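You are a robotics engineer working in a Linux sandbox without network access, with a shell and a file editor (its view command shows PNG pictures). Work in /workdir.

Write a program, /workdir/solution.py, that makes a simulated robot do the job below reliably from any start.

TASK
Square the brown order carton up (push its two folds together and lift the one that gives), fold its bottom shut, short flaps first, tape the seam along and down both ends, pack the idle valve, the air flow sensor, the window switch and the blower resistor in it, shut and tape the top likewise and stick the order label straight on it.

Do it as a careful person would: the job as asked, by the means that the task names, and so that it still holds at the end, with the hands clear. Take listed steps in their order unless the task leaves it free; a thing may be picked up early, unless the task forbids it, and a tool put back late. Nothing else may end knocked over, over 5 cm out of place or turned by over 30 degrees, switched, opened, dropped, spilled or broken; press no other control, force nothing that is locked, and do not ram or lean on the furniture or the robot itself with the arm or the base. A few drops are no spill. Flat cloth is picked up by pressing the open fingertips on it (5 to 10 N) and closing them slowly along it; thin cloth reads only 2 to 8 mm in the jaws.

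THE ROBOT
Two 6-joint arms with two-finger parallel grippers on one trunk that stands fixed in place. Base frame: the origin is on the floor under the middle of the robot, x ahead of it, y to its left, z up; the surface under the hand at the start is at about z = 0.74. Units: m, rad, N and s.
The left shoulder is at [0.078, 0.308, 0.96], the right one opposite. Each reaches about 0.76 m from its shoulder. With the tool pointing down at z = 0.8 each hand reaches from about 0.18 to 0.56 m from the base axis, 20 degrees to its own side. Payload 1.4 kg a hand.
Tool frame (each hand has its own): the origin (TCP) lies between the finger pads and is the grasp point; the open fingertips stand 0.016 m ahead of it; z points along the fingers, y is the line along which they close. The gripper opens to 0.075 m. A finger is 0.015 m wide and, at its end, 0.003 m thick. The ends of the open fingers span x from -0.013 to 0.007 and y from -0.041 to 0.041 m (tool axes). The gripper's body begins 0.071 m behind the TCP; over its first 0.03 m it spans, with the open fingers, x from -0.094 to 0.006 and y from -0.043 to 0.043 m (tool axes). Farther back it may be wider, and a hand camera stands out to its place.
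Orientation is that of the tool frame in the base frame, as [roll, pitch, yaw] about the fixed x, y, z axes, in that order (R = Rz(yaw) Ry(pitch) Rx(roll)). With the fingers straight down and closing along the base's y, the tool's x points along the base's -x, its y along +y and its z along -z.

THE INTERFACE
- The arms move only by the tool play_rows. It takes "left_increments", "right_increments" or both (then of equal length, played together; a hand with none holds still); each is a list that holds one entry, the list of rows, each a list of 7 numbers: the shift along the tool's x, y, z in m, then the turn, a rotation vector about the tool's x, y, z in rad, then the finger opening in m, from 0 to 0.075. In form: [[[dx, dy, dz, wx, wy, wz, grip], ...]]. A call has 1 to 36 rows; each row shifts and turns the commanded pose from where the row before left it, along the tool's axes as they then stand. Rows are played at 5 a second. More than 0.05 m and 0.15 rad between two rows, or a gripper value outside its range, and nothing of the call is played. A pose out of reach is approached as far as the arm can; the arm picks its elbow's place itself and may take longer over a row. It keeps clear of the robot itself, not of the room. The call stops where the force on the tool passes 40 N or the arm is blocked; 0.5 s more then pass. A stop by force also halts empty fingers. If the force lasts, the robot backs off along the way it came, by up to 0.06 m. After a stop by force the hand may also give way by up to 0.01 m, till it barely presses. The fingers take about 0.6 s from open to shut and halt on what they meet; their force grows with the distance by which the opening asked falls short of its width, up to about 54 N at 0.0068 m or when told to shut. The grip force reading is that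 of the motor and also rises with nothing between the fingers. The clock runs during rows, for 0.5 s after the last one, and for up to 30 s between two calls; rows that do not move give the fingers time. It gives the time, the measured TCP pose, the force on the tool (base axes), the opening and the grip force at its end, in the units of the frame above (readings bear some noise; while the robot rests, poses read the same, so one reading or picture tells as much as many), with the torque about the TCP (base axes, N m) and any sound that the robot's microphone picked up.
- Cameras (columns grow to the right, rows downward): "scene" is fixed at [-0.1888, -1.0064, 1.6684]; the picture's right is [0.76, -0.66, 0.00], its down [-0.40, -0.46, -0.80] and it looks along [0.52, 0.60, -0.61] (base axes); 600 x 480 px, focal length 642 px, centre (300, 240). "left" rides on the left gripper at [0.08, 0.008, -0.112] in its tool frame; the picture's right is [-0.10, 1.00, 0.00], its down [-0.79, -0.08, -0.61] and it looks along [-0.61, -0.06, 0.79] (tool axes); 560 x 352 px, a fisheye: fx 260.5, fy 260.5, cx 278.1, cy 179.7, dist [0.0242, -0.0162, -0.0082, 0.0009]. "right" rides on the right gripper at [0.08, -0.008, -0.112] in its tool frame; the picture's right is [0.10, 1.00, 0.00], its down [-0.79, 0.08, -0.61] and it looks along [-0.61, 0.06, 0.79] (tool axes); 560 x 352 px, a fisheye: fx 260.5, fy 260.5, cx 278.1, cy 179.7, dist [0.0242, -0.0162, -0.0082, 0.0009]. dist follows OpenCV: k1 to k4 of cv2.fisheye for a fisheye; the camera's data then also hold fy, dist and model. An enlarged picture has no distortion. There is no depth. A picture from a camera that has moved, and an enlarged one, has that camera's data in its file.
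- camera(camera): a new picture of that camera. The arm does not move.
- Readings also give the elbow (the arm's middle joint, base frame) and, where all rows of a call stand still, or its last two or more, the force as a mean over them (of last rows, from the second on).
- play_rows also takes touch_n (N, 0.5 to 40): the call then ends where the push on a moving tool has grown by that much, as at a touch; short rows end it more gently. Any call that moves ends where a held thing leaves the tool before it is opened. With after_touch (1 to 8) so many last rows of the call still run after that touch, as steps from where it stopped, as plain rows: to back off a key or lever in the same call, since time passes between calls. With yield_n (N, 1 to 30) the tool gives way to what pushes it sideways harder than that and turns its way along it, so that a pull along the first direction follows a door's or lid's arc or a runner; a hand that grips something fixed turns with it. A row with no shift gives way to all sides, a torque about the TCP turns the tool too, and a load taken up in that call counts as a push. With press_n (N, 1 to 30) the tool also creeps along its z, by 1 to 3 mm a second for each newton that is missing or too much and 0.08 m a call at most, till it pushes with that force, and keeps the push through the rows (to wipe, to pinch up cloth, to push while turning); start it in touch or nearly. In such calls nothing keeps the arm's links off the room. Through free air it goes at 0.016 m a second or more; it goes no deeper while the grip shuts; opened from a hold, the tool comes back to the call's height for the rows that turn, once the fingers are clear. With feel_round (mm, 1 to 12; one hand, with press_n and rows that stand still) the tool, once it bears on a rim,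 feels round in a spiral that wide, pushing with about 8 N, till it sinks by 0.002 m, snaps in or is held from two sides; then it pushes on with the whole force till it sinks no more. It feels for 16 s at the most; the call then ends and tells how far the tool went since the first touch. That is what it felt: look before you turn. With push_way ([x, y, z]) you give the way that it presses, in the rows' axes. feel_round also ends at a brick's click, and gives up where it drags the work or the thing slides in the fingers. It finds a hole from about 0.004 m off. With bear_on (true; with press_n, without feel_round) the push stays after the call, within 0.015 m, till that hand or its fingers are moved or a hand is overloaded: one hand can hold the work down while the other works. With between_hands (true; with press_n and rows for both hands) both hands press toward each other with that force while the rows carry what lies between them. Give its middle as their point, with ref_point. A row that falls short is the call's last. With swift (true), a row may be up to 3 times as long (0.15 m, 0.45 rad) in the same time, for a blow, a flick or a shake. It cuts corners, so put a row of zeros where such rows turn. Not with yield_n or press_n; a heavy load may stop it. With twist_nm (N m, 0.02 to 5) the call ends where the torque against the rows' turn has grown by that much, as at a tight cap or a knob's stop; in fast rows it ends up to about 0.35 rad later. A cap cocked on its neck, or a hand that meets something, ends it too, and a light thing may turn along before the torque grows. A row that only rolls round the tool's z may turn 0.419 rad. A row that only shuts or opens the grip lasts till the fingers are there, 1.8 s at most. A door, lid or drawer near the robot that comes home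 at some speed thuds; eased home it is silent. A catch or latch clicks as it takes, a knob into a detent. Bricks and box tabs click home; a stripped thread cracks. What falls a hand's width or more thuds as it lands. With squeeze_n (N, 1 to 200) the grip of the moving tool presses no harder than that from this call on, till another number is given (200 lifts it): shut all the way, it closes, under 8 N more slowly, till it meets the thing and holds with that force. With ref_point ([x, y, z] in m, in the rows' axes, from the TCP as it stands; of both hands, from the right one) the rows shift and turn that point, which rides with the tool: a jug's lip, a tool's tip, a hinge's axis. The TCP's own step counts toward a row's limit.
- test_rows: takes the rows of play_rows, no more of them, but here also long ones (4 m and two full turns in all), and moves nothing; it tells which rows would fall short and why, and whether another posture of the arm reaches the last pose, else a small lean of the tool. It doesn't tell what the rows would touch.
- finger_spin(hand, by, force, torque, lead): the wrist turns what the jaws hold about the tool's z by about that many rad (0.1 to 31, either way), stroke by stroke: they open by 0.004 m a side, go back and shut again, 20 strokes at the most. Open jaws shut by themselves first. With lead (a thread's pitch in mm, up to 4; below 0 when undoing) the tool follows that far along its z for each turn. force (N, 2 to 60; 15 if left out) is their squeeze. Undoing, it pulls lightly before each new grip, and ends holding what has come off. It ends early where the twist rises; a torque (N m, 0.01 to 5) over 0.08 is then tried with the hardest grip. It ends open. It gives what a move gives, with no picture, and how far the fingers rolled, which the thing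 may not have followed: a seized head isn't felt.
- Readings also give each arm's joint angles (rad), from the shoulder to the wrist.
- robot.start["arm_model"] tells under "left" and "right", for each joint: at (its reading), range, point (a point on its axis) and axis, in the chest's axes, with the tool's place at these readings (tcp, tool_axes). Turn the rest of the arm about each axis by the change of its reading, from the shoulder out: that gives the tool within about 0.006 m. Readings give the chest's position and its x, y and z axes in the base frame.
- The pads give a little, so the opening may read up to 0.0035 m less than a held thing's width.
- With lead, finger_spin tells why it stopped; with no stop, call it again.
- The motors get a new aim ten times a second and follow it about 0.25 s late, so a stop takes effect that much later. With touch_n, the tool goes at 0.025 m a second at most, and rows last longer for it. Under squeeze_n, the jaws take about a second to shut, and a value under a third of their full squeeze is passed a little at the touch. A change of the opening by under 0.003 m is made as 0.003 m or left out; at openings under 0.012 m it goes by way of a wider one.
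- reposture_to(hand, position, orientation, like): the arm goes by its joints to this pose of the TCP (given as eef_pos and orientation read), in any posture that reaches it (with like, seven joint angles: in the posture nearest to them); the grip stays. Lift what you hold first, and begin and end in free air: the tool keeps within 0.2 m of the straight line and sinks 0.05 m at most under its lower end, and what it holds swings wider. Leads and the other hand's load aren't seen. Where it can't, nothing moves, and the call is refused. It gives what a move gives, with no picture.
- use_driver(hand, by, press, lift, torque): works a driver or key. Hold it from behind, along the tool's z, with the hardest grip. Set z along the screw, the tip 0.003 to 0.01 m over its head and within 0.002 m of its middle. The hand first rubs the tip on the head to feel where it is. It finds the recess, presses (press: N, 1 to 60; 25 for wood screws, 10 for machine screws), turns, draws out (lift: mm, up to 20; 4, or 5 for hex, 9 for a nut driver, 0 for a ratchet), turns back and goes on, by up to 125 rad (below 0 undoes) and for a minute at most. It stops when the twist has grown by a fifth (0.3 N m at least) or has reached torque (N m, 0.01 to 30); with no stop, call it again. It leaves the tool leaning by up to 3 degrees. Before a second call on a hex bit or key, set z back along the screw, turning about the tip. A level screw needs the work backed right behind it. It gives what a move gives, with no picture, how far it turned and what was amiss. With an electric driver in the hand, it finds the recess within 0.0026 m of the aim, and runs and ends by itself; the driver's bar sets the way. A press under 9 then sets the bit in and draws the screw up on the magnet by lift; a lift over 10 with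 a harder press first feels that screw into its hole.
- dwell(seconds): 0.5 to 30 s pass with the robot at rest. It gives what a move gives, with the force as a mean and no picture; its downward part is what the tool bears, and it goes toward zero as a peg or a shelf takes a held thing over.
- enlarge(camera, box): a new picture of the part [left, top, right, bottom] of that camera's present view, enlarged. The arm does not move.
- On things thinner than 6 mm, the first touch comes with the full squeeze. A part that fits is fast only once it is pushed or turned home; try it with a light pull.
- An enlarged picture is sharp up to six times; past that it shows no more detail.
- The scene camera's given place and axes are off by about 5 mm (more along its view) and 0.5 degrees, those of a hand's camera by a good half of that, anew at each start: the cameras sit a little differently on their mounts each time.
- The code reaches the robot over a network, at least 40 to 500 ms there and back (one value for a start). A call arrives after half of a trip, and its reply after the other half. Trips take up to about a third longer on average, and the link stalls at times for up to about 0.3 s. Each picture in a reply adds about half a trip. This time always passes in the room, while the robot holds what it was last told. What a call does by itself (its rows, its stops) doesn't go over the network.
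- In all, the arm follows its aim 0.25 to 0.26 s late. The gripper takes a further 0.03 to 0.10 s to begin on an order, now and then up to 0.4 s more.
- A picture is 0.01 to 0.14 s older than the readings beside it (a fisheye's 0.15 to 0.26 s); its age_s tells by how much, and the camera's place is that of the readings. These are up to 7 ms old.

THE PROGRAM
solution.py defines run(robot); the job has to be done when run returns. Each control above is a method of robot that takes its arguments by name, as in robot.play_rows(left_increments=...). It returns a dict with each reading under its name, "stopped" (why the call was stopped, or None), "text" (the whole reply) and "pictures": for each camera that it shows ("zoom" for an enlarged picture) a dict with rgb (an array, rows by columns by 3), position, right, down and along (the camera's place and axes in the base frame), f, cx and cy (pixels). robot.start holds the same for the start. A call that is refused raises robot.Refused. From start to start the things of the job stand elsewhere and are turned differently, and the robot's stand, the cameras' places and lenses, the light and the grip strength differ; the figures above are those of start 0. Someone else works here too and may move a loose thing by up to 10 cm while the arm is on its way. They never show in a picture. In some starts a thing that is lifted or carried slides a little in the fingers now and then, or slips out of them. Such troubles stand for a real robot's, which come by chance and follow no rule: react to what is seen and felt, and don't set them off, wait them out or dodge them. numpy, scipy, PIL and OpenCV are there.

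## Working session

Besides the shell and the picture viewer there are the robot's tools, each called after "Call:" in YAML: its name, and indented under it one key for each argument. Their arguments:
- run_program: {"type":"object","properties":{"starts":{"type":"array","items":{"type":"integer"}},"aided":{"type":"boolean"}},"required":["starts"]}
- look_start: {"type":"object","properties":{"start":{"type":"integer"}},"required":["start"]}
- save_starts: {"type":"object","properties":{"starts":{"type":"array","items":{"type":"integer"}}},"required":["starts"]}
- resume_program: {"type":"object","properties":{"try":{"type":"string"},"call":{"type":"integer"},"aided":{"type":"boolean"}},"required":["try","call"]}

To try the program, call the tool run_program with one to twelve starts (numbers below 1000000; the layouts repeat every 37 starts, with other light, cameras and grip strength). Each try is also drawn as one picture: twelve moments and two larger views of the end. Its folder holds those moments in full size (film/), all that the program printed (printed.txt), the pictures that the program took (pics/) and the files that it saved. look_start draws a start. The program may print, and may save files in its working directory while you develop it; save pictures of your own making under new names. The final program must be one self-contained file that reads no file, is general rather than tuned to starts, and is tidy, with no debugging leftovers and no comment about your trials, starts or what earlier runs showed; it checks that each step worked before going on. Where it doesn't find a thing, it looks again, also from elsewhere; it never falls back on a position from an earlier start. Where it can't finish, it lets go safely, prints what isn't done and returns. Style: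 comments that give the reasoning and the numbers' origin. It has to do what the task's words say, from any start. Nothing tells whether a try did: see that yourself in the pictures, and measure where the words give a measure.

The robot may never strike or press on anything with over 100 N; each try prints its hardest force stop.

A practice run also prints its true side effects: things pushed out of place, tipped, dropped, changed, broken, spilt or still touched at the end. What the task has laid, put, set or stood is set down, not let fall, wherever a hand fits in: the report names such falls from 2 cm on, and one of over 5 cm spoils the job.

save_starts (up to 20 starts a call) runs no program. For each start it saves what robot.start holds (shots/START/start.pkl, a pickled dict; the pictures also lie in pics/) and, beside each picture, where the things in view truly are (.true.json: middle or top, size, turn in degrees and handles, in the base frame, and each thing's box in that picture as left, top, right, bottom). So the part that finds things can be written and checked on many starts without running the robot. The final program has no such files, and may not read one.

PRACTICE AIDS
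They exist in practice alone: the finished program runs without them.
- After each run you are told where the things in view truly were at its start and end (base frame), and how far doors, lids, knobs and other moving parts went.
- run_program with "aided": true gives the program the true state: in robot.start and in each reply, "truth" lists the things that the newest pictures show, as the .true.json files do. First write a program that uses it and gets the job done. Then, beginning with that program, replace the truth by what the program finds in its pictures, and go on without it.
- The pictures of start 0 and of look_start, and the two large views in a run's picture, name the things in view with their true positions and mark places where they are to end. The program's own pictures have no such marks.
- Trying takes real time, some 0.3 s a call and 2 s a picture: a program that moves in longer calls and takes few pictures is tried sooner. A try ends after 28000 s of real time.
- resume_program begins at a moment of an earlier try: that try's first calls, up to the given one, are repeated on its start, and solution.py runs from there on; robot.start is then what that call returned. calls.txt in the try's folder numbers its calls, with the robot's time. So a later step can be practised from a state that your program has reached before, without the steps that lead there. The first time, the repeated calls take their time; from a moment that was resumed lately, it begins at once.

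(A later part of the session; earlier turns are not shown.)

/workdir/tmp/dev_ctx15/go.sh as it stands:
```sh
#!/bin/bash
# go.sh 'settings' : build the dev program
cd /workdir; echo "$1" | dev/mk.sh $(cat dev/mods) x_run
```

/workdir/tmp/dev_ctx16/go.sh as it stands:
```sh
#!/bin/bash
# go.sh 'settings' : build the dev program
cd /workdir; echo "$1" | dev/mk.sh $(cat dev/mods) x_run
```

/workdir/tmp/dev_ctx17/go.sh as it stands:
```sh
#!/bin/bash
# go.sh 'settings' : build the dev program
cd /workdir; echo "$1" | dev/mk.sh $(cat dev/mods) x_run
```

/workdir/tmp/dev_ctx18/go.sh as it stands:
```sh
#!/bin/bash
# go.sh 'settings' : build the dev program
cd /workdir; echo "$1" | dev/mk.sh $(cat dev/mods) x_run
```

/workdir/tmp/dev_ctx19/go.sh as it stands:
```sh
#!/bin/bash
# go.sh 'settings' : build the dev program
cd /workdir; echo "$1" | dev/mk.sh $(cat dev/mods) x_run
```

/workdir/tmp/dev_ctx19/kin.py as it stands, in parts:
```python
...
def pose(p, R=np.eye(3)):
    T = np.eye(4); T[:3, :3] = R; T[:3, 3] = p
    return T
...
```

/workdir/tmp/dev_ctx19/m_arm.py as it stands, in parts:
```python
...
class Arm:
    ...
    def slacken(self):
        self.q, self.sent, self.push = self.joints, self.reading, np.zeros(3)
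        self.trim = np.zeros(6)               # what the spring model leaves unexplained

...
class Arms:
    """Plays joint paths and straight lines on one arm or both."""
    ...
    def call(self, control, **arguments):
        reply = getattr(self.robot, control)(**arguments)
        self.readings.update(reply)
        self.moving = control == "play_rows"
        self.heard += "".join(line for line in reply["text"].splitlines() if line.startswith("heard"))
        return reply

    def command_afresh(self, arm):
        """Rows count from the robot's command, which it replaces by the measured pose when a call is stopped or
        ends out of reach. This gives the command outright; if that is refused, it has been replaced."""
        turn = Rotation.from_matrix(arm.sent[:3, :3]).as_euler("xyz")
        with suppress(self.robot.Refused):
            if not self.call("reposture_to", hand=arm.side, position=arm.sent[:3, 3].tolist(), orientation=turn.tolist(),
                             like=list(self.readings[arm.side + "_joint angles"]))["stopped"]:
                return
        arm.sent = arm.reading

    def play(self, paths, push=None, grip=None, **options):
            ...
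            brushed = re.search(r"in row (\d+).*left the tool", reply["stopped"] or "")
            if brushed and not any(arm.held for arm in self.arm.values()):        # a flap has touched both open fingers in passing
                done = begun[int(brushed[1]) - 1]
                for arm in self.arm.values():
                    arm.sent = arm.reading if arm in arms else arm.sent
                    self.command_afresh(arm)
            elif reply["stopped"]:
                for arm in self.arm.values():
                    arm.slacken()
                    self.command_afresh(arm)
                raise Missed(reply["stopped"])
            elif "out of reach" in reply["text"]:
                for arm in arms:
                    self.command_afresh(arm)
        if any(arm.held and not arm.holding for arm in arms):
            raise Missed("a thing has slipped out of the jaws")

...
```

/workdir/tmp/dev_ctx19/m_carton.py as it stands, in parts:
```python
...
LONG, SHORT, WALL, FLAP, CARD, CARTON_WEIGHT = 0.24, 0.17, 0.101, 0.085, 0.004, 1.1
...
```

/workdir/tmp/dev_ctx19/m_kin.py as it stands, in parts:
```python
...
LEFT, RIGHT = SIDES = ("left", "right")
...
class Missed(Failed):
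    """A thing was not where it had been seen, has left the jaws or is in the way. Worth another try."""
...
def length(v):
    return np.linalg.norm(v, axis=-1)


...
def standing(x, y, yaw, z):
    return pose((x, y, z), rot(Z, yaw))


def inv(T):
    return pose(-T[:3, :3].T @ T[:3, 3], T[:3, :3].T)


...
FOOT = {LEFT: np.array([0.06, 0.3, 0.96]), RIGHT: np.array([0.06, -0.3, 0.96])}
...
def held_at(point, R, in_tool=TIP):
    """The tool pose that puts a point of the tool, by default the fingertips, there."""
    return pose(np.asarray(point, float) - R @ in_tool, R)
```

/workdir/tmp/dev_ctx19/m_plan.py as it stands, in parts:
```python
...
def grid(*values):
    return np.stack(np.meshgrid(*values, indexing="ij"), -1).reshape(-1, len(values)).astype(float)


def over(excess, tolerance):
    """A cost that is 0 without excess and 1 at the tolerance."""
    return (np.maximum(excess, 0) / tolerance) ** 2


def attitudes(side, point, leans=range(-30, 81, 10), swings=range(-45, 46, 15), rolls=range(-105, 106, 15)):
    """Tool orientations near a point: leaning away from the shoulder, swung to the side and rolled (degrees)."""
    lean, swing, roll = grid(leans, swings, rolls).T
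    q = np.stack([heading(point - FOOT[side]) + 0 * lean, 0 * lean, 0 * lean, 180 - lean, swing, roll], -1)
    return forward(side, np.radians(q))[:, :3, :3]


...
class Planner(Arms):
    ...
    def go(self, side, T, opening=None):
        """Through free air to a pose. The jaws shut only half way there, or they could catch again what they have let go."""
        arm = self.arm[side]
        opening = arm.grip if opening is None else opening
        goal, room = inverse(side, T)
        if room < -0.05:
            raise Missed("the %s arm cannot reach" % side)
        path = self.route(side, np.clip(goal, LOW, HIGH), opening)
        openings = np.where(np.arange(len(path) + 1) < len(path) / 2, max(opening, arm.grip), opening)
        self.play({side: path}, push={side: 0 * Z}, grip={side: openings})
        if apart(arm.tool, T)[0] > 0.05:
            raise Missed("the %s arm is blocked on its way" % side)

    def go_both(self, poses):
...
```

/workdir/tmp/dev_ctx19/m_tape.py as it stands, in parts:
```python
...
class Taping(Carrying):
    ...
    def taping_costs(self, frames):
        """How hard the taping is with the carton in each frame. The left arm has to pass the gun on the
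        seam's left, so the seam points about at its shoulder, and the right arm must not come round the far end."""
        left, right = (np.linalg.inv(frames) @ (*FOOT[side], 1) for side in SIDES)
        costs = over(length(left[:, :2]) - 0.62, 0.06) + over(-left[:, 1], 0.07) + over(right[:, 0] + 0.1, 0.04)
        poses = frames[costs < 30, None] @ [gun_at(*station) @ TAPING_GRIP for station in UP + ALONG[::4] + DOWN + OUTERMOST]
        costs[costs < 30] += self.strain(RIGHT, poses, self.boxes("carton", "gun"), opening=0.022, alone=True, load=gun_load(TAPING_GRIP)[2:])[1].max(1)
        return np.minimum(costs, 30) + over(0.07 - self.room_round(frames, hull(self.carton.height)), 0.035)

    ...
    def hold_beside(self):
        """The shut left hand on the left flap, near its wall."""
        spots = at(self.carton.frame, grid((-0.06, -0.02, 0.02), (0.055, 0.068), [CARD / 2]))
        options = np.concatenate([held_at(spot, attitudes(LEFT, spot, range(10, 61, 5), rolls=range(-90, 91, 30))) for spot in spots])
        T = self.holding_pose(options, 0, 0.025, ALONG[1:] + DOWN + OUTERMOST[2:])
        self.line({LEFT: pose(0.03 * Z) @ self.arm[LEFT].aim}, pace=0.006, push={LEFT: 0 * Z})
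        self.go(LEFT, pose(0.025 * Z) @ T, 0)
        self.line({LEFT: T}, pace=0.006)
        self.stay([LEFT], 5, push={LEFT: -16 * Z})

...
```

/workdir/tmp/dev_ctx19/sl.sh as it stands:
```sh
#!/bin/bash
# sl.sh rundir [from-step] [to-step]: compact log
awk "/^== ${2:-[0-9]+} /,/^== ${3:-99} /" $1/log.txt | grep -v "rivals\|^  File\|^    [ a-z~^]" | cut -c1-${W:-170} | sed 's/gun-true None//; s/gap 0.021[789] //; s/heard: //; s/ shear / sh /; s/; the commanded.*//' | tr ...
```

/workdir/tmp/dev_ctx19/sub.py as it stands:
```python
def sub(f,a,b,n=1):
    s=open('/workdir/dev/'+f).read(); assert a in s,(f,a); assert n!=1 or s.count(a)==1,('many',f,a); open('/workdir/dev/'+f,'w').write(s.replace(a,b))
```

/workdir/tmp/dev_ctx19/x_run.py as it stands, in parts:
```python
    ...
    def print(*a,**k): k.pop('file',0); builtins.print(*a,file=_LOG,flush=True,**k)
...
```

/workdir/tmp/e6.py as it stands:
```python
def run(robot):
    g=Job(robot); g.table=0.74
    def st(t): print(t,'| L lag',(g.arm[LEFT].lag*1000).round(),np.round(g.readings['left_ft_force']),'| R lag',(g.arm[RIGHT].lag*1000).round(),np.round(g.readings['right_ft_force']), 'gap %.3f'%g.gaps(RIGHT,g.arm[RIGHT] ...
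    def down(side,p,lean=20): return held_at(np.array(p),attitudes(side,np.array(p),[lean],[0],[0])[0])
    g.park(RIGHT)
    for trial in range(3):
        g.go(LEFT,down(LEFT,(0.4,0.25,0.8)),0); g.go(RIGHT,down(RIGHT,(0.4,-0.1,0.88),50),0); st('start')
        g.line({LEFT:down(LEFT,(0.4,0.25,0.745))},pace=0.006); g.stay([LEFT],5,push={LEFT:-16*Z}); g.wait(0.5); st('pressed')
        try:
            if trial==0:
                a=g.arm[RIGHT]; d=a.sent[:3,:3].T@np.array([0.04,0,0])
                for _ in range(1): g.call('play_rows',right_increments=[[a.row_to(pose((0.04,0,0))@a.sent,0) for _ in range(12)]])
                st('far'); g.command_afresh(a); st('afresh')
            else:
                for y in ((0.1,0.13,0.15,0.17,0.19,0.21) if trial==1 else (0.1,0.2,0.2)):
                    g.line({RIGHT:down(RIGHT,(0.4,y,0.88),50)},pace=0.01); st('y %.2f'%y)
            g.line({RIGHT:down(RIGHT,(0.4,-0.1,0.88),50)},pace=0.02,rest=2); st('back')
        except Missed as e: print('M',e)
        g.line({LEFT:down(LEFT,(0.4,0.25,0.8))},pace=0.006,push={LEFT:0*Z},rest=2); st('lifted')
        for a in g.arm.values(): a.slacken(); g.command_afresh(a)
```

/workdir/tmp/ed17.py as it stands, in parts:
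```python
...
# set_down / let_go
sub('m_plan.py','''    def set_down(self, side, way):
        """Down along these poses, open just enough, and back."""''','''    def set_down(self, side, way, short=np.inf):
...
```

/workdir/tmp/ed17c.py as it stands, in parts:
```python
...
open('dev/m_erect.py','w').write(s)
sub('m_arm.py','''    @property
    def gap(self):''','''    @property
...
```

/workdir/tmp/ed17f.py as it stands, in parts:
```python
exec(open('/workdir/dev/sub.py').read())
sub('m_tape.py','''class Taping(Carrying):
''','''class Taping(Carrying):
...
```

```bash
cd /workdir && cat > tmp/ed.py <<'E'
exec(open('/workdir/dev/sub.py').read())
sub('m_arm.py','''        ends out of reach. This gives the command outright; if that is refused, it has been replaced."""
        turn = Rotation.from_matrix(arm.sent[:3, :3]).as_euler("xyz")
        with suppress(self.robot.Refused):
            if not self.call("reposture_to", hand=arm.side, position=arm.sent[:3, 3].tolist(), orientation=turn.tolist(),
                             like=list(self.readings[arm.side + "_joint angles"]))["stopped"]:
                return
        arm.sent = arm.reading
''','''        ends out of reach. This gives the command outright, or if that is refused, the measured pose."""
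        for _ in range(2):
            turn = Rotation.from_matrix(arm.sent[:3, :3]).as_euler("xyz")
            with suppress(self.robot.Refused):
                if not self.call("reposture_to", hand=arm.side, position=arm.sent[:3, 3].tolist(), orientation=turn.tolist(),
                                 like=list(self.readings[arm.side + "_joint angles"]))["stopped"]:
                    return
            arm.sent = arm.reading
''')
sub('m_arm.py','''                for arm in arms:
                    self.command_afresh(arm)
        if any''','''                for arm in self.arm.values() if "the other arm" in reply["text"] else arms:
                    self.command_afresh(arm)
        if any''')
sub('m_plan.py','''> 0.05:
            raise Missed("the %s arm is blocked''','''> 0.05:
            arm.slacken()
            self.command_afresh(arm)
            raise Missed("the %s arm is blocked''')
sub('m_tape.py','''        seam's left, so the seam points about at its shoulder, and the right arm must not come round the far end."""
        left, right = (np.linalg.inv(frames) @ (*FOOT[side], 1) for side in SIDES)
        costs = over(length(left[:, :2]) - 0.62, 0.06) + over(-left[:, 1], 0.07) + over''','''        seam's left, so the seam points about at its shoulder, and the right arm must not come round the far end."""
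        frames = frames @ standing(0, -0.006, -3, 0)              # as the long flaps are pressed shut, it slides by about this
        left, right = (np.linalg.inv(frames) @ (*FOOT[side], 1) for side in SIDES)
        costs = over(length(left[:, :2]) - 0.62, 0.06) + over(-left[:, 1], 0.06) + over''')
sub('m_tape.py','''grid((-0.06, -0.02, 0.02), (0.055, 0.068), [CARD / 2]))
        options = np.concatenate([held_at(spot, attitudes(LEFT, spot, range(10, 61, 5), rolls=range(-90, 91, 30))) for spot in spots])''',
'''grid((-0.09, -0.055, -0.02), (0.055, 0.068), [CARD / 2]))
        options = np.concatenate([held_at(spot, attitudes(LEFT, spot, range(10, 61, 5), range(-60, 46, 15), range(-90, 91, 30))) for spot in spots])''')
E
python3 tmp/ed.py; dev/go.sh "$(cat tmp/e6.py)"; grep -n "^LONG\|^WALL\|^SHORT\|LONG, " dev/m_carton.py | head -3; cat dev/m_shove.py
```

```text
5:LONG, SHORT, WALL, FLAP, CARD, CARTON_WEIGHT = 0.24, 0.17, 0.101, 0.085, 0.004, 1.1
41:            crease, half = self.crease(edge), np.array([CARD, SHORT if edge in ENDS else LONG, 0]) / 2

# ------------------------------------------------------------------ shoving and dragging things over the table

GYRATION = 0.135                              # about how far from its middle the carton bears on the table


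def all_standing(xs, ys, yaws, z):
    x, y, yaw = grid(xs, ys, yaws).T
    return pose(np.c_[x, y, 0 * x + z], frame_zx(Z, arm_plane(np.radians(yaw))[0]))


def at_each(frames, points):
    return points @ np.swapaxes(frames[:, :3, :3], 1, 2) + frames[:, None, :3, 3]


def hull(height, top=FLAP):
    """The carton as one box in its own frame."""
    return Box(pose(), (-LONG / 2 - CARD, -SHORT / 2 - CARD, -height), (LONG / 2 + CARD, SHORT / 2 + CARD, top))


def remoteness(frames, goal):
    """About how far the corners of cartons lie from the goal's. Half a turn changes nothing."""
    return length(frames[..., :2, 3] - goal[:2, 3]) + 0.15 * np.arccos(np.abs(frames[..., :3, 0] @ goal[:3, 0]).clip(0, 1))


class Shoving(Finding):

    def room_round(self, frames, thing, overhang=0.02, boxes=None):
        """How clear of the other things and of the table's edge a box would be in each frame."""
        points = at_each(frames, thing.points())
        return np.min([box.distance(points).min(1) for box in boxes or self.boxes("carton")]
                      + [within(self.outline, points).min(1) + overhang], 0)

    def better_place(self, frame, places, cost_at, gain):
        """The nearby place that makes the next step easiest, if it gains that much over the present one."""
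        now = cost_at(frame)
        costs = [cost_at(place) + 3 * remoteness(place, frame) for place in places if now > gain]
        print('  cost here %.1f best %.1f' % (now, min(costs, default=now)))
        return places[np.argmin(costs)] if min(costs, default=now) < now - gain else None

    def shove_carton(self, goal):
        carton = self.carton
        carton.frame = self.shove(carton.frame, hull(carton.height, 0).placed(carton.frame), GYRATION, goal, self.solids["carton"])
        self.find_carton()

    def plan_shove(self, side, edge, inward, depth, moves, boxes):
        """The pose in which the shut fingers reach that deep past a point of an upper edge, and its cost."""
        R = attitudes(side, edge, range(-30, 61, 10), range(-60, 61, 15), range(-100, 101, 25))
        R = R[(rise(R, -inward) > -35) & (rise(R, Z) > 15)]
        tips, ridges = (ends @ np.swapaxes(R, 1, 2) for ends in (RIDGE_START, RIDGE_WAY))
        lowest = tips[..., 2].min(1, keepdims=True)
        under = np.concatenate([tips, tips + ridges * ((lowest + depth - tips[..., 2]) / ridges[..., 2]).clip(0)[..., None]], 1)
        foremost = under[np.arange(len(R)), (under @ inward).argmax(1)]
        options = pose(edge - np.c_[foremost[:, :2], lowest + depth], R)
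        return self.easiest(side, options, [pose(-0.018 * inward), pose(0.03 * Z - 0.018 * inward), *moves], boxes, over(10 - rise(R, -inward), 45),
                            touching=4, opening=0, alone=True)

    def shove(self, frame, thing, gyration, goal, own):
        """One push with a fingertip on a side of a box, towards the goal and with a second push in mind. frame lies at the
        thing's balance; own are its boxes among the solids. Gives the frame that should result."""
        boxes, shape = self.boxes(*own), thing.placed(inv(frame))
        depth, stride, pushes = min(2 * thing.half[2], 0.03), gyration / 27, []
        for turn, aside in product(INWARD.values(), np.linspace(-0.7, 0.7, 5)):
            inward, along = rot(Z, turn).T[:2]
            spot = at(shape.frame, (aside * along - inward + Z) * shape.half)
            # With dry friction it slides along the push and turns by the push's leverage.
            step = pose(stride * inward, turn_by(stride * cross(spot, inward) * Z / gyration ** 2))
            where = at(frame, spot), frame[:3, :3] @ inward, depth
            cost, side = min((self.plan_shove(side, *where, [], boxes)[1], side) for side in SIDES)
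            if cost < 4 and min(box.distance(where[0] - 0.018 * where[1] - depth * Z) for box in boxes) > 0.008:
                pushes += [(cost, side, where, np.array([np.linalg.matrix_power(step, k) for k in range(0, count, 2)]))
                           for count in range(3, 20, 2)]
        if not pushes:
            return frame
        ease, steps = np.array([push[0] for push in pushes]) / 100, np.array([push[3][-1] for push in pushes])
        first = remoteness(frame @ steps, goal)
        second = (remoteness((frame @ steps)[:, None] @ steps, goal) + ease + 0.015).min(1)
        wanted = min(0.03, self.room_round(frame[None], shape, 0.05, boxes)[0])
        costs = 0.25 * first + np.minimum(first, second) + over(wanted - self.room_round(frame @ steps, shape, 0.05, boxes), 0.08)
        plans = []
        for k in np.argsort(costs + ease)[:40]:
            _, side, where, way = pushes[k]
            if len(plans) < 8:
                moves = frame @ way @ inv(frame)
                T, cost = self.plan_shove(side, *where, moves[-1:], boxes)
                plans += [(costs[k] + cost / 100 + over(cost - 4, 10), side, where[1], T, moves, cost)] * bool(cost < 6)
        if not plans:
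            return frame
        _, side, inward, T, moves, cost = min(plans, key=lambda plan: plan[0])
        note(self, side, [T], [cost, 1000 + 1000 * remoteness(frame, goal), 1000 + 1000 * remoteness(moves[-1] @ frame, goal)])
        print('  shove from', frame[:2, 3].round(3), round(heading(frame[:3, 0])), 'to', (moves[-1] @ frame)[:2, 3].round(3), round(heading((moves[-1] @ frame)[:3, 0])), 'goal', goal[:2, 3].round(3), round(heading(goal[:3, 0])))
        off = pose(-0.018 * inward) @ T
        self.make_room(side)
        self.go(side, pose(0.03 * Z) @ off, 0)
        self.line({side: off}, pace=0.008, push={side: -Z * (thing.half[2] < 0.02)})       # by a low thing it slides on the table
        self.line({side: list(moves @ T)}, pace=0.008)
        self.line({side: [moves[-1] @ off, pose(0.03 * Z) @ moves[-1] @ off]}, pace=0.012, push={side: 0 * Z})
        return moves[-1] @ frame

    def plan_drag(self, side, track, boxes, others_way=()):
        R = attitudes(side, track.mean(0), range(0, 76, 5))
        steps = [poking(spot, R, Z) for spot in track]
        # The thing may hang back by a step, and the arm must not be stretched straight then.
        liking = [1 + R[:, 2, 2] + slippery(R, Z) + over(-inverse(side, before)[1], 0.05) for before in steps[:1] + steps[:-1]]
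        for k, T in enumerate(others_way):
            liking[k] += crowding(side, inverse(side, steps[k])[0], 0, swept(other(side), [T]))
        return self.choose(side, steps, [boxes] * len(track), liking, touching=4, opening=0, alone=True)

    def drag(self, tracks, press, boxes):
        """Fingertips bear on a thing's top and take it along their tracks. The table holds back with some 0.4 of the pressure."""
        ways = {}
        for side, track in tracks.items():
            ways[side], cost = self.plan_drag(side, track, boxes, ways.get(other(side), ()))
            note(self, side, ways[side], [cost, 1000 + 1000 * length(track[-1] - track[0])])
        for side in SIDES:
            self.park(side)
        for side, way in ways.items():
            self.go(side, pose(0.025 * Z) @ way[0], 0)
        self.settle(*ways, within=0.003)
        self.line({side: way[0] for side, way in ways.items()}, pace=0.008)
        self.stay(ways, 3, push=dict.fromkeys(ways, -press * Z))
        self.line(ways, pace=0.006, rest=2, push={side: press * (0.4 * unit(track[-1] - track[0]) - Z) for side, track in tracks.items()})
        for side in ways: trace(self, side, 'there')
        self.line({side: pose(0.04 * Z) @ way[-1] for side, way in ways.items()}, pace=0.008, push=dict.fromkeys(ways, 0 * Z))

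    def draw_in(self, frame, own, spot, press, costs_of):
        """Drag a thing by one spot to a place nearby where it is much easier to take, if there is one. Gives its frame."""
        boxes, shifts = self.boxes(*own), grid(*[np.linspace(-0.1, 0.1, 9)] * 2, [0])
        room = np.min([self.room_round(pose(share * shifts), box, 0, boxes) for box in own for share in (0.5, 1)], 0)
        staying = length(shifts).argmin()
        costs = costs_of(pose(shifts) @ frame) + over(min(0.02, room[staying]) - room, 0.003) + 10 * length(shifts)
        track = at(frame, spot) + np.linspace(0, shifts[costs.argmin()], 3)
        cost, side = min((self.plan_drag(side, track, boxes)[1], side) for side in SIDES)
        print('  draw in: %.1f to %.1f, reach %.1f' % (costs[staying], costs.min(), cost), shifts[costs.argmin()])
        if cost > 8 or costs.min() > 0.7 * costs[staying]:
            return frame
        self.drag({side: track}, press, boxes)
        return pose(track[-1] - track[0]) @ frame
```

Call:
run_program:
  starts: [143]
  aided: true

```text
start 143: the program ran to its end; ended at 84 s after 51 calls; force stops 0; side effects: none; picture: runs/108_start143/film.png
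truly, at the start (base frame, m): brown order carton middle [0.317, -0.292, 0.732], turned -115.0 degrees; idle valve middle [0.329, 0.037, 0.748], turned 66.0 degrees; brown order carton inside top [0.276, -0.273, 0.819], turned -115.0 degrees; air flow sensor middle [0.303, -0.064, 0.743], turned 141.0 degrees; window switch middle [0.465, 0.008, 0.746], turned 18.0 degrees; blower resistor middle [0.441, -0.091, 0.745], turned -59.0 degrees; order label middle [0.567, -0.142, 0.806], turned -95.0 degrees; brown order carton left wall middle [0.332, -0.26, 0.739], turned to 2.0 degrees (shut 90.0, open 0.0); brown order carton left top flap middle [0.413, -0.299, 0.739], turned to 0.0 degrees (shut 90.0, open 0.0); brown order carton left bottom flap middle [0.251, -0.221, 0.739], turned to 0.0 degrees (shut 90.0, open 0.0); brown order carton front top flap middle [0.401, -0.332, 0.732], turned to 0.0 degrees (shut 90.0, open 0.0); brown order carton front bottom flap middle [0.232, -0.252, 0.732], turned to 0.0 degrees (shut 90.0, open 0.0); brown order carton back wall middle [0.244, -0.445, 0.742], turned to 178.0 degrees (shut 90.0, open 0.0); brown order carton back top flap middle [0.328, -0.486, 0.742], turned to 0.0 degrees (shut 90.0, open 0.0); brown order carton back bottom flap middle [0.159, -0.405, 0.742], turned to 0.0 degrees (shut 90.0, open 0.0); label feeder middle [0.593, -0.144, 0.768], turned -95.0 degrees
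truly, at the end (base frame, m): brown order carton middle [0.317, -0.292, 0.732], turned -115.0 degrees; idle valve middle [0.329, 0.037, 0.748], turned 66.0 degrees; brown order carton inside top [0.276, -0.273, 0.819], turned -115.0 degrees; air flow sensor middle [0.303, -0.064, 0.743], turned 141.0 degrees; window switch middle [0.465, 0.008, 0.746], turned 18.0 degrees; blower resistor middle [0.441, -0.091, 0.745], turned -59.0 degrees; order label middle [0.567, -0.142, 0.806], turned -95.0 degrees; brown order carton left wall middle [0.332, -0.26, 0.739], turned to 2.0 degrees (shut 90.0, open 0.0); brown order carton left bottom flap middle [0.251, -0.221, 0.739], turned to 0.0 degrees (shut 90.0, open 0.0); label feeder middle [0.593, -0.144, 0.768], turned -95.0 degrees; brown order carton left top flap middle [0.413, -0.299, 0.739], turned to 0.0 degrees (shut 90.0, open 0.0); brown order carton front bottom flap middle [0.232, -0.252, 0.732], turned to 0.0 degrees (shut 90.0, open 0.0); brown order carton front top flap middle [0.401, -0.332, 0.732], turned to 0.0 degrees (shut 90.0, open 0.0); brown order carton back wall middle [0.244, -0.445, 0.742], turned to 178.0 degrees (shut 90.0, open 0.0); brown order carton back bottom flap middle [0.159, -0.405, 0.742], turned to 0.0 degrees (shut 90.0, open 0.0); brown order carton back top flap middle [0.328, -0.486, 0.742], turned to 0.0 degrees (shut 90.0, open 0.0)
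truly, parts that move: brown order carton left wall turns from 90 (shut) to 0 (open) degrees: 2 at the start, 2 to 2 on the way, 2 at the end; brown order carton left top flap turns from 90 (shut) to 0 (open) degrees: 0 at the start, 0 to 0 on the way, 0 at the end; brown order carton left bottom flap turns from 90 (shut) to 0 (open) degrees: 0 at the start, 0 to 0 on the way, 0 at the end; brown order carton front top flap turns from 90 (shut) to 0 (open) degrees: 0 at the start, 0 to 0 on the way, 0 at the end; brown order carton front bottom flap turns from 90 (shut) to 0 (open) degrees: 0 at the start, 0 to 0 on the way, 0 at the end; brown order carton back wall turns from 90 (shut) to 0 (open) degrees: 178 at the start, 178 to 178 on the way, 178 at the end; brown order carton back top flap turns from 90 (shut) to 0 (open) degrees: 0 at the start, 0 to 0 on the way, 0 at the end; brown order carton back bottom flap turns from 90 (shut) to 0 (open) degrees: 0 at the start, 0 to 0 on the way, 0 at the end
```

```bash
cd /workdir && cat runs/108_start143/log.txt | cut -c1-200; grep -c reposture runs/108_start143/calls.txt
```

```text
start | L lag [-3.  1. -2.] [0. 1. 2.] | R lag [-1. -3. -5.] [ 1. -1.  2.] gap 0.133
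pressed | L lag [-17.   1. -15.] [ 3.  2. 13.] | R lag [-0. -2. -4.] [ 0. -1.  3.] gap 0.133
   >> [7] right hand out of reach, approached as far as the arm can: row 9 (row 9: the arm is stretched; short by 0.041 m and 0.0 rad)
far | L lag [-17.   1. -15.] [ 3.  0. 15.] | R lag [315.   0.   3.] [-4. -0.  2.] gap 0.135
afresh | L lag [-17.   1. -15.] [ 2.  1. 14.] | R lag [310.   0. -16.] [ 3.  1. -1.] gap 0.122
back | L lag [-17.   1. -15.] [ 2.  0. 15.] | R lag [ -3.  -1. -15.] [ 3.  2. -0.] gap 0.123
lifted | L lag [-3. -1. -3.] [ 0.  0. -3.] | R lag [ -3.  -1. -15.] [4. 1. 0.] gap 0.123
start | L lag [-2. -0. -1.] [ 0. -0. -3.] | R lag [-1. -0. -1.] [ 3.  2. -1.] gap 0.135
pressed | L lag [-16.   2. -14.] [ 2.  0. 11.] | R lag [-2. -0. -1.] [ 3.  2. -0.] gap 0.135
y 0.10 | L lag [-16.   2. -15.] [ 2. -1. 13.] | R lag [-1. -2. -1.] [-3. -5. -0.] gap 0.093
y 0.13 | L lag [-16.   2. -15.] [ 2. -1. 13.] | R lag [ 1. -1.  0.] [-2. -4.  0.] gap 0.064
y 0.15 | L lag [-16.   2. -15.] [ 2. -0. 12.] | R lag [ 1.  0. -0.] [-3. -5. -1.] gap 0.045
y 0.17 | L lag [-16.   2. -15.] [ 2.  0. 13.] | R lag [-1.  1. -1.] [-3. -6.  0.] gap 0.024
y 0.19 | L lag [-16.   2. -15.] [ 3. -0. 14.] | R lag [ 1. -1. -1.] [-3. -6.  0.] gap 0.008
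   >> [23] right hand out of reach, approached as far as the arm can: row 1 (row 1: the arm would meet the other arm; short by 0.006 m and 0.0 rad)
y 0.21 | L lag [-16.   2. -15.] [ 3. -0. 14.] | R lag [  2. -19.  -1.] [-2. -2.  0.] gap 0.005
back | L lag [-16.   2. -15.] [ 2. -0. 13.] | R lag [-2. -1. -3.] [ 3.  4. -0.] gap 0.134
lifted | L lag [-41.   7. -28.] [ 1. -0. -2.] | R lag [-2. -1. -3.] [ 4.  3. -0.] gap 0.134
start | L lag [-1. -1. -0.] [ 0. -1. -3.] | R lag [-2. -1. -3.] [-1.  0. -2.] gap 0.134
pressed | L lag [-18.   1. -15.] [ 1.  1. 15.] | R lag [-2. -1. -3.] [-0.  0. -3.] gap 0.134
y 0.10 | L lag [-18.   1. -15.] [-0. -0. 17.] | R lag [ 0.  1. -1.] [-2. -4. -0.] gap 0.091
   >> [35] right hand out of reach, approached as far as the arm can: row 10 (row 10: the arm would meet the other arm; short by 0.005 m and 0.0 rad)
y 0.20 | L lag [-16.   0. -12.] [-2. -0.  6.] | R lag [ 3. -8. -0.] [-0. -2.  2.] gap 0.003
   >> [38] right hand out of reach, approached as far as the arm can: row 1 (row 1: the arm would meet the other arm; short by 0.018 m and 0.035 rad)
y 0.20 | L lag [-16.   0. -12.] [-0. -1.  6.] | R lag [ 3. -8. -0.] [-0. -2.  1.] gap 0.003
back | L lag [-16.   0. -12.] [-0. -0.  3.] | R lag [-2. -2. -3.] [ 3.  3. -1.] gap 0.134
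lifted | L lag [-3. -2. -2.] [-0.  0. -2.] | R lag [-2. -2. -3.] [ 4.  2. -1.] gap 0.134
12
```

```bash
cd /workdir && cat > tmp/e7.py <<'E'
_c1=Arms.call
def _c2(self,control,**a):
    if control!='reposture_to':
        r=_c1(self,control,**a)
        if 'out of reach' in r['text']: print('    TEXT',[l for l in r['text'].split('\n') if 'reach' in l or 'command' in l],np.round(r['left_ft_force']))
        return r
    try: r=_c1(self,control,**a)
    except self.robot.Refused as e:
        print('    reposture',a['hand'],'REFUSED',e); raise
    print('    reposture',a['hand'],'stopped',r['stopped'],[l for l in r['text'].split('\n') if l.strip() and not l.startswith(('clock', 'left_', 'right_', 'chest', 'left joints', 'right joints', 'truth', 'stops so far'))],np.round(r['left_ft_force'])); return r
Arms.call=_c2
E
cat tmp/e6.py | sed 's/for trial in range(3)/for trial in (1,2,1,2)/' >> tmp/e7.py; dev/go.sh "$(cat tmp/e7.py)"
```

```text
(no output)
```

Call:
run_program:
  starts: [143]
  aided: true

```text
start 143: the program ran to its end; ended at 126 s after 73 calls; force stops 0; side effects: none; picture: runs/109_start143/film.png
truly, at the start (base frame, m): brown order carton middle [0.317, -0.292, 0.732], turned -115.0 degrees; idle valve middle [0.329, 0.037, 0.748], turned 66.0 degrees; brown order carton inside top [0.276, -0.273, 0.819], turned -115.0 degrees; air flow sensor middle [0.303, -0.064, 0.743], turned 141.0 degrees; window switch middle [0.465, 0.008, 0.746], turned 18.0 degrees; blower resistor middle [0.441, -0.091, 0.745], turned -59.0 degrees; order label middle [0.567, -0.142, 0.806], turned -95.0 degrees; brown order carton left wall middle [0.332, -0.26, 0.739], turned to 2.0 degrees (shut 90.0, open 0.0); brown order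 carton left top flap middle [0.413, -0.299, 0.739], turned to 0.0 degrees (shut 90.0, open 0.0); brown order carton left bottom flap middle [0.251, -0.221, 0.739], turned to 0.0 degrees (shut 90.0, open 0.0); brown order carton front top flap middle [0.401, -0.332, 0.732], turned to 0.0 degrees (shut 90.0, open 0.0); brown order carton front bottom flap middle [0.232, -0.252, 0.732], turned to 0.0 degrees (shut 90.0, open 0.0); brown order carton back wall middle [0.244, -0.445, 0.742], turned to 178.0 degrees (shut 90.0, open 0.0); brown order carton back top flap middle [0.328, -0.486, 0.742], turned to 0.0 degrees (shut 90.0, open 0.0); brown order carton back bottom flap middle [0.159, -0.405, 0.742], turned to 0.0 degrees (shut 90.0, open 0.0); label feeder middle [0.593, -0.144, 0.768], turned -95.0 degrees
truly, at the end (base frame, m): brown order carton middle [0.317, -0.292, 0.732], turned -115.0 degrees; idle valve middle [0.329, 0.037, 0.748], turned 66.0 degrees; brown order carton inside top [0.276, -0.273, 0.819], turned -115.0 degrees; air flow sensor middle [0.303, -0.064, 0.743], turned 141.0 degrees; window switch middle [0.465, 0.008, 0.746], turned 18.0 degrees; blower resistor middle [0.441, -0.091, 0.745], turned -59.0 degrees; order label middle [0.567, -0.142, 0.806], turned -95.0 degrees; brown order carton left wall middle [0.332, -0.26, 0.739], turned to 2.0 degrees (shut 90.0, open 0.0); brown order carton left bottom flap middle [0.251, -0.221, 0.739], turned to 0.0 degrees (shut 90.0, open 0.0); label feeder middle [0.593, -0.144, 0.768], turned -95.0 degrees; brown order carton left top flap middle [0.413, -0.299, 0.739], turned to 0.0 degrees (shut 90.0, open 0.0); brown order carton front bottom flap middle [0.232, -0.252, 0.732], turned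 to 0.0 degrees (shut 90.0, open 0.0); brown order carton front top flap middle [0.401, -0.332, 0.732], turned to 0.0 degrees (shut 90.0, open 0.0); brown order carton back wall middle [0.244, -0.445, 0.742], turned to 178.0 degrees (shut 90.0, open 0.0); brown order carton back bottom flap middle [0.159, -0.405, 0.742], turned to 0.0 degrees (shut 90.0, open 0.0); brown order carton back top flap middle [0.328, -0.486, 0.742], turned to 0.0 degrees (shut 90.0, open 0.0)
truly, parts that move: brown order carton left wall turns from 90 (shut) to 0 (open) degrees: 2 at the start, 2 to 2 on the way, 2 at the end; brown order carton left top flap turns from 90 (shut) to 0 (open) degrees: 0 at the start, 0 to 0 on the way, 0 at the end; brown order carton left bottom flap turns from 90 (shut) to 0 (open) degrees: 0 at the start, 0 to 0 on the way, 0 at the end; brown order carton front top flap turns from 90 (shut) to 0 (open) degrees: 0 at the start, 0 to 0 on the way, 0 at the end; brown order carton front bottom flap turns from 90 (shut) to 0 (open) degrees: 0 at the start, 0 to 0 on the way, 0 at the end; brown order carton back wall turns from 90 (shut) to 0 (open) degrees: 178 at the start, 178 to 178 on the way, 178 at the end; brown order carton back top flap turns from 90 (shut) to 0 (open) degrees: 0 at the start, 0 to 0 on the way, 0 at the end; brown order carton back bottom flap turns from 90 (shut) to 0 (open) degrees: 0 at the start, 0 to 0 on the way, 0 at the end
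```

```bash
cd /workdir && cat runs/109_start143/log.txt | grep -v "^y 0.1\|^start\|>>" | cut -c1-330
```

```text
pressed | L lag [-18.   1. -14.] [ 3.  1. 11.] | R lag [ 0. -3. -4.] [ 1. -0.  2.] gap 0.133
    TEXT ['right hand out of reach, approached as far as the arm can: row 1 (row 1: the arm would meet the other arm; short by 0.009 m and 0.0 rad)'] [ 3.  0. 13.]
    reposture left stopped None [] [ 1.  2. 12.]
    reposture right REFUSED it found no way there; nothing moved
    reposture right stopped None [] [ 1.  1. 13.]
y 0.21 | L lag [-18.   1. -14.] [ 1.  1. 13.] | R lag [  1. -20.  -1.] [ 0. -1. -0.] gap 0.005
back | L lag [-18.   1. -14.] [ 1.  0. 13.] | R lag [-1. -1. -3.] [3. 2. 0.] gap 0.134
lifted | L lag [-3. -1. -3.] [ 0.  1. -3.] | R lag [-1. -1. -3.] [ 3.  2. -0.] gap 0.134
    reposture left stopped None [] [-1. -0. -0.]
    reposture right stopped None [] [-0.  0. -0.]
pressed | L lag [-15.   1. -14.] [ 2.  0. 13.] | R lag [-1. -0. -2.] [ 3.  3. -1.] gap 0.134
    TEXT ['right hand out of reach, approached as far as the arm can: row 10 (row 10: the arm would meet the other arm; short by 0.009 m and 0.017 rad)'] [ 3.  1. 14.]
    reposture left stopped None [] [ 2. -1. 14.]
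    reposture right stopped stopped (left hand): the arm was blocked (forearm on the other arm); the commanded pose is now the measured one ['stopped (left hand): the arm was blocked (forearm on the other arm); the commanded pose is now the measured one'] [-1.  1.  6.]
    reposture right stopped None [] [-1.  0.  6.]
y 0.20 | L lag [-13.   2. -12.] [-1.  0.  6.] | R lag [  1. -10.   0.] [0. 1. 0.] gap 0.006
    TEXT ['right hand out of reach, approached as far as the arm can: row 1 (row 1: the arm would meet the other arm; short by 0.018 m and 0.035 rad)'] [-0. -0.  5.]
    reposture left stopped None [] [ 3. -1. 12.]
    reposture right stopped stopped (left hand): the arm was blocked (forearm on the other arm); the commanded pose is now the measured one ['stopped (left hand): the arm was blocked (forearm on the other arm); the commanded pose is now the measured one'] [-1.  0.  6.]
    reposture right stopped None [] [-1.  0.  5.]
y 0.20 | L lag [-13.   2. -12.] [-1.  0.  5.] | R lag [  1. -10.   0.] [ 0. -0.  1.] gap 0.005
back | L lag [-13.   2. -12.] [-1. -0.  4.] | R lag [-1. -1. -2.] [3. 3. 0.] gap 0.135
lifted | L lag [29. -4. 29.] [-1.  0. -3.] | R lag [-1. -1. -2.] [ 4.  3. -0.] gap 0.135
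    reposture left stopped None [] [-0.  1. -1.]
    reposture right stopped None [] [1. 0. 0.]
pressed | L lag [-18.   2. -15.] [ 2.  1. 12.] | R lag [-1. -0. -2.] [4. 2. 0.] gap 0.135
    TEXT ['right hand out of reach, approached as far as the arm can: row 1 (row 1: the arm would meet the other arm; short by 0.009 m and 0.0 rad)'] [ 2. -1. 13.]
    reposture left stopped None [] [ 2.  0. 13.]
    reposture right REFUSED it found no way there; nothing moved
    reposture right stopped None [] [ 1.  0. 13.]
y 0.21 | L lag [-18.   2. -15.] [ 1.  0. 13.] | R lag [  0. -19.  -2.] [ 0. -0.  0.] gap 0.005
back | L lag [-18.   2. -15.] [ 1.  0. 13.] | R lag [-2. -1. -3.] [ 4.  3. -0.] gap 0.133
lifted | L lag [-3.  0. -1.] [ 1.  0. -3.] | R lag [-2. -0. -3.] [ 3.  3. -0.] gap 0.133
    reposture left stopped None [] [ 1.  1. -0.]
    reposture right stopped None [] [ 0. -1. -1.]
pressed | L lag [-16.   2. -14.] [ 3.  1. 13.] | R lag [-2. -1. -3.] [ 1.  1. -2.] gap 0.134
    TEXT ['right hand out of reach, approached as far as the arm can: row 10 (row 10: the arm would meet the other arm; short by 0.008 m and 0.017 rad)'] [ 2. -1. 14.]
    reposture left stopped None [] [ 2. -1. 14.]
    reposture right stopped stopped (left hand): the arm was blocked (forearm on the other arm); the commanded pose is now the measured one ['stopped (left hand): the arm was blocked (forearm on the other arm); the commanded pose is now the measured one'] [-1. -0.  6.]
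    reposture right stopped None [] [-1.  0.  6.]
y 0.20 | L lag [-14.   2. -12.] [-1.  0.  6.] | R lag [  2. -10.  -1.] [-0. -1.  1.] gap 0.005
    TEXT ['right hand out of reach, approached as far as the arm can: row 1 (row 1: the arm would meet the other arm; short by 0.017 m and 0.035 rad)'] [0. 0. 6.]
    reposture left stopped None [] [ 2. -1. 12.]
    reposture right stopped stopped (left hand): the arm was blocked (forearm on the other arm); the commanded pose is now the measured one ['stopped (left hand): the arm was blocked (forearm on the other arm); the commanded pose is now the measured one'] [-1.  0.  6.]
    reposture right stopped None [] [-1.  1.  6.]
y 0.20 | L lag [-14.   2. -12.] [-1.  1.  6.] | R lag [  2. -10.  -1.] [-0. -0.  0.] gap 0.005
back | L lag [-14.   2. -12.] [-1.  0.  4.] | R lag [-2. -1. -4.] [4. 4. 0.] gap 0.133
lifted | L lag [28. -5. 30.] [-1.  1. -3.] | R lag [-2. -1. -4.] [ 4.  4. -0.] gap 0.133
    reposture left stopped None [] [ 0.  0. -0.]
    reposture right stopped None [] [-1.  0.  1.]
```

```bash
cd /workdir && cat > tmp/ed.py <<'E'
exec(open('/workdir/dev/sub.py').read())
sub('m_arm.py','''                    return
            arm.sent = arm.reading
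''','''                    return
                for stopped in self.arm.values():
                    stopped.sent = stopped.reading
            arm.sent = arm.reading
''')
sub('m_arm.py','''                for arm in self.arm.values() if "the other arm" in reply["text"] else arms:
                    self.command_afresh(arm)''','''                for arm in arms:
                    arm.sent = arm.reading if "would meet" in reply["text"] else arm.sent
                    self.command_afresh(arm)''')
E
python3 tmp/ed.py; dev/go.sh ''; dev/sl.sh runs/106_start140 6 8 | cut -c1-4200
```

```text
== 6 turning it over [264] t=579| cost here 131.4 best 0.4|shove left[0 1117.84 1124.09] [(40, 15, -100)]| shove from [0.477 -0.221] -49 to [0.526 -0.296] -67 goal [0.5 -0.225] -85| seen [272] t=600 match 0.995 [0.53 -0.293 0.857] yaw -69.0 sh 0.0 moved [5 4] | true lw=89 [-4 -24 -12] -3.8| cost here 105.9 best 0.2|shove left[0 1075.13 1070.67] [(56, 38, -6)]| shove from [0.53 -0.293] -69 to [0.609 -0.278] -91 goal [0.54 -0.275] -90| seen [279] t=617 match 0.983 [0.604 -0.274 0.857] yaw -90.5 sh 0.0 moved [-4 4] | true lw=89 [-8 -29 -12] -0.4| cost here 0.5 best 0.1|SAVED shoved after call 279 t=617|quarter_turn right[0.05] [(29, 62, -25)]| l up err [-7 -4 -25] [-13 14 -0]| r up err [-2 9 18] [-10 -5 -1]| t=641.7 bbf=90 fbf=90 lbf=90 rbf=90 lw=89 box [0.64 -0.264 0.869] yaw -88.4 z [-0.97 0.04 0.25]| seen [296] t=649 match 0.922 [0.645 -0.287 0.81 ] yaw -97.8 sh 0.0 moved [-2 -13] | true lw=89 [-13 -34 -22] -6.0|quarter_turn right[0.12] [(30, 73, -33)]| l up err [-12 -7 -16] [10 5 -5]| r up err [4 3 12] [-0 -8 -2]| t=665.9 bbf=90 fbf=90 lbf=90 rtf=5 lw=89 box [0.649 -0.261 0.846] yaw -87.6 z [-0.87 0.02 0.48]| seen [314] t=676 match 0.962 [0.649 -0.293 0.81 ] yaw -92.8 sh 0.0 moved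 [47 -12] | true lw=89 [-12 -30 -10] -3.0|quarter_turn right[0.08] [(31, 73, -31)]| l up err [-12 -6 -21] [7 4 -7]| r up err [2 7 10] [3 -10 -1]| t=692.3 bbf=90 fbf=90 lbf=90 lw=89 box [0.651 -0.266 0.851] yaw -86.0 z [-0.92 0 0.38]| seen [332] t=702 match 0.917 [0.647 -0.3 0.81 ] yaw -91.9 sh 0.0 moved [40 -9] | true lw=89 [-10 -32 -10] -3.6|quarter_turn right[0.04] [(33, 61, -21)]| l up err [-14 -8 -26] [7 4 -6]| r up err [5 7 10] [0 -8 -1]| t=719.8 bbf=90 fbf=90 lbf=90 lw=89 box [0.647 -0.274 0.852] yaw -84.7 z [-0.91 -0.01 0.41]| seen [350] t=730 match 0.922 [0.641 -0.309 0.81 ] yaw -90.1 sh 0.0 moved [36 -10] | true lw=89 [-10 -33 -10] -3.3|quarter_turn right[0.08] [(45, 63, -18)]| l up err [-15 -7 -23] [7 2 -6]| r up err [5 8 13] [0 -7 -2]| t=747.2 bbf=90 fbf=90 lbf=90 rbf=90 lw=89 box [0.639 -0.283 0.852] yaw -83.2 z [-0.89 -0.03 0.46]| seen [367] t=754 match 0.856 [0.633 -0.315 0.81 ] yaw -87.6 sh 0.0 moved [34 -7] | true lw=89 [-12 -30 -10] -2.8| seen [371] t=762 match 0.920 [0.631 -0.317 0.81 ] yaw -89.5 sh 0.0 moved [32 -9] | true lw=89 [-14 -32 -10] -4.8|quarter_turn right[0.13] [(45, 63, -18)]| l up err [-9 -6 -13] [8 4 -5]| r up err [4 6 7] [1 -8 -2]| t=786.4 bbf=90 fbf=90 lbf=90 rbf=90 lw=89 box [0.627 -0.293 0.843] yaw -83.9 z [-0.81 -0.06 0.59]| seen [389] t=797 match 0.963 [0.682 -0.316 0.774] yaw -90.4 sh 0.0 moved [94 1] | true lw=89 [4 -24 -26] -2.3|SAVED s7 after call 389 t=797|== 7 packing the parts [389] t=797| work cost 34.6|workplace right[4.13] [(63, 55, -22)]|carry_towards right[381.82 1000 1000.31] [(-3, -20, -82), (2, -20, -97)]| seen [399] t=820 match 0.991 [0.677 -0.329 0.774] yaw -91.8 sh 0.0 moved [-5 -13] | true [-1 -36 -26] -3.9| work cost 34.2|workplace right[4.14] [(63, 55, -22)]|carry_towards right[358.56 1000 1000.31] [(-3, -20, -82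), (-11, -17, -57)]| seen [408] t=835 match 0.992 [0.678 -0.33 0.774] yaw -92.2 sh 0.0 moved [1 -1] | true | work cost 34.1|workplace right[4.14] [(63, 55, -22)]|carry_towards right[366.42 1000 1000.31] [(-3, -20, -82), (2, -20, -95)]| seen [417] t=850 match 0.990 [0.678 -0.329 0.774] yaw -91.7 sh 0.0 moved [-0 1] | true | work cost 34.2|workplace right[4.14] [(63, 55, -22)]|carry_towards right[364.44 1000 1000.08] [(-3, -20, -82), (-1, -20, -88)]| seen [426] t=866 match 0.991 [0.678 -0.329 0.774] yaw -92.0 sh 0.0 moved [0 0] | true | work cost 34.2|workplace right[4.14] [(63, 55, -22)]|carry_towards right[366.04 1000 1000.31] [(-3, -20, -82), (-11, -17, -57)]| seen [435] t=881 match 0.991 [0.678 -0.33 0.774] yaw -92.1 sh 0.0 moved [0 -1] | true | work cost 34.2|workplace right[4.14] [(63, 55, -22)]|carry_towards right[367.06 1000 1000.31] [(-3, -20, -82), (-11, -17, -57)]| seen [444] t=895 match 0.991 [0.678 -0.33 0.774] yaw -92.0 sh 0.0 moved [-0 -0] | true | work cost 34.2|workplace right[4.14] [(63, 55, -22)]|carry_towards right[364.43 1000 1000.31] [(-3, -20, -82), (-11, -17, -57)]| seen [453] t=910 match 0.990 [0.678 -0.329 0.774] yaw -92.0 sh 0.0 moved [-0 0] | true | work
```

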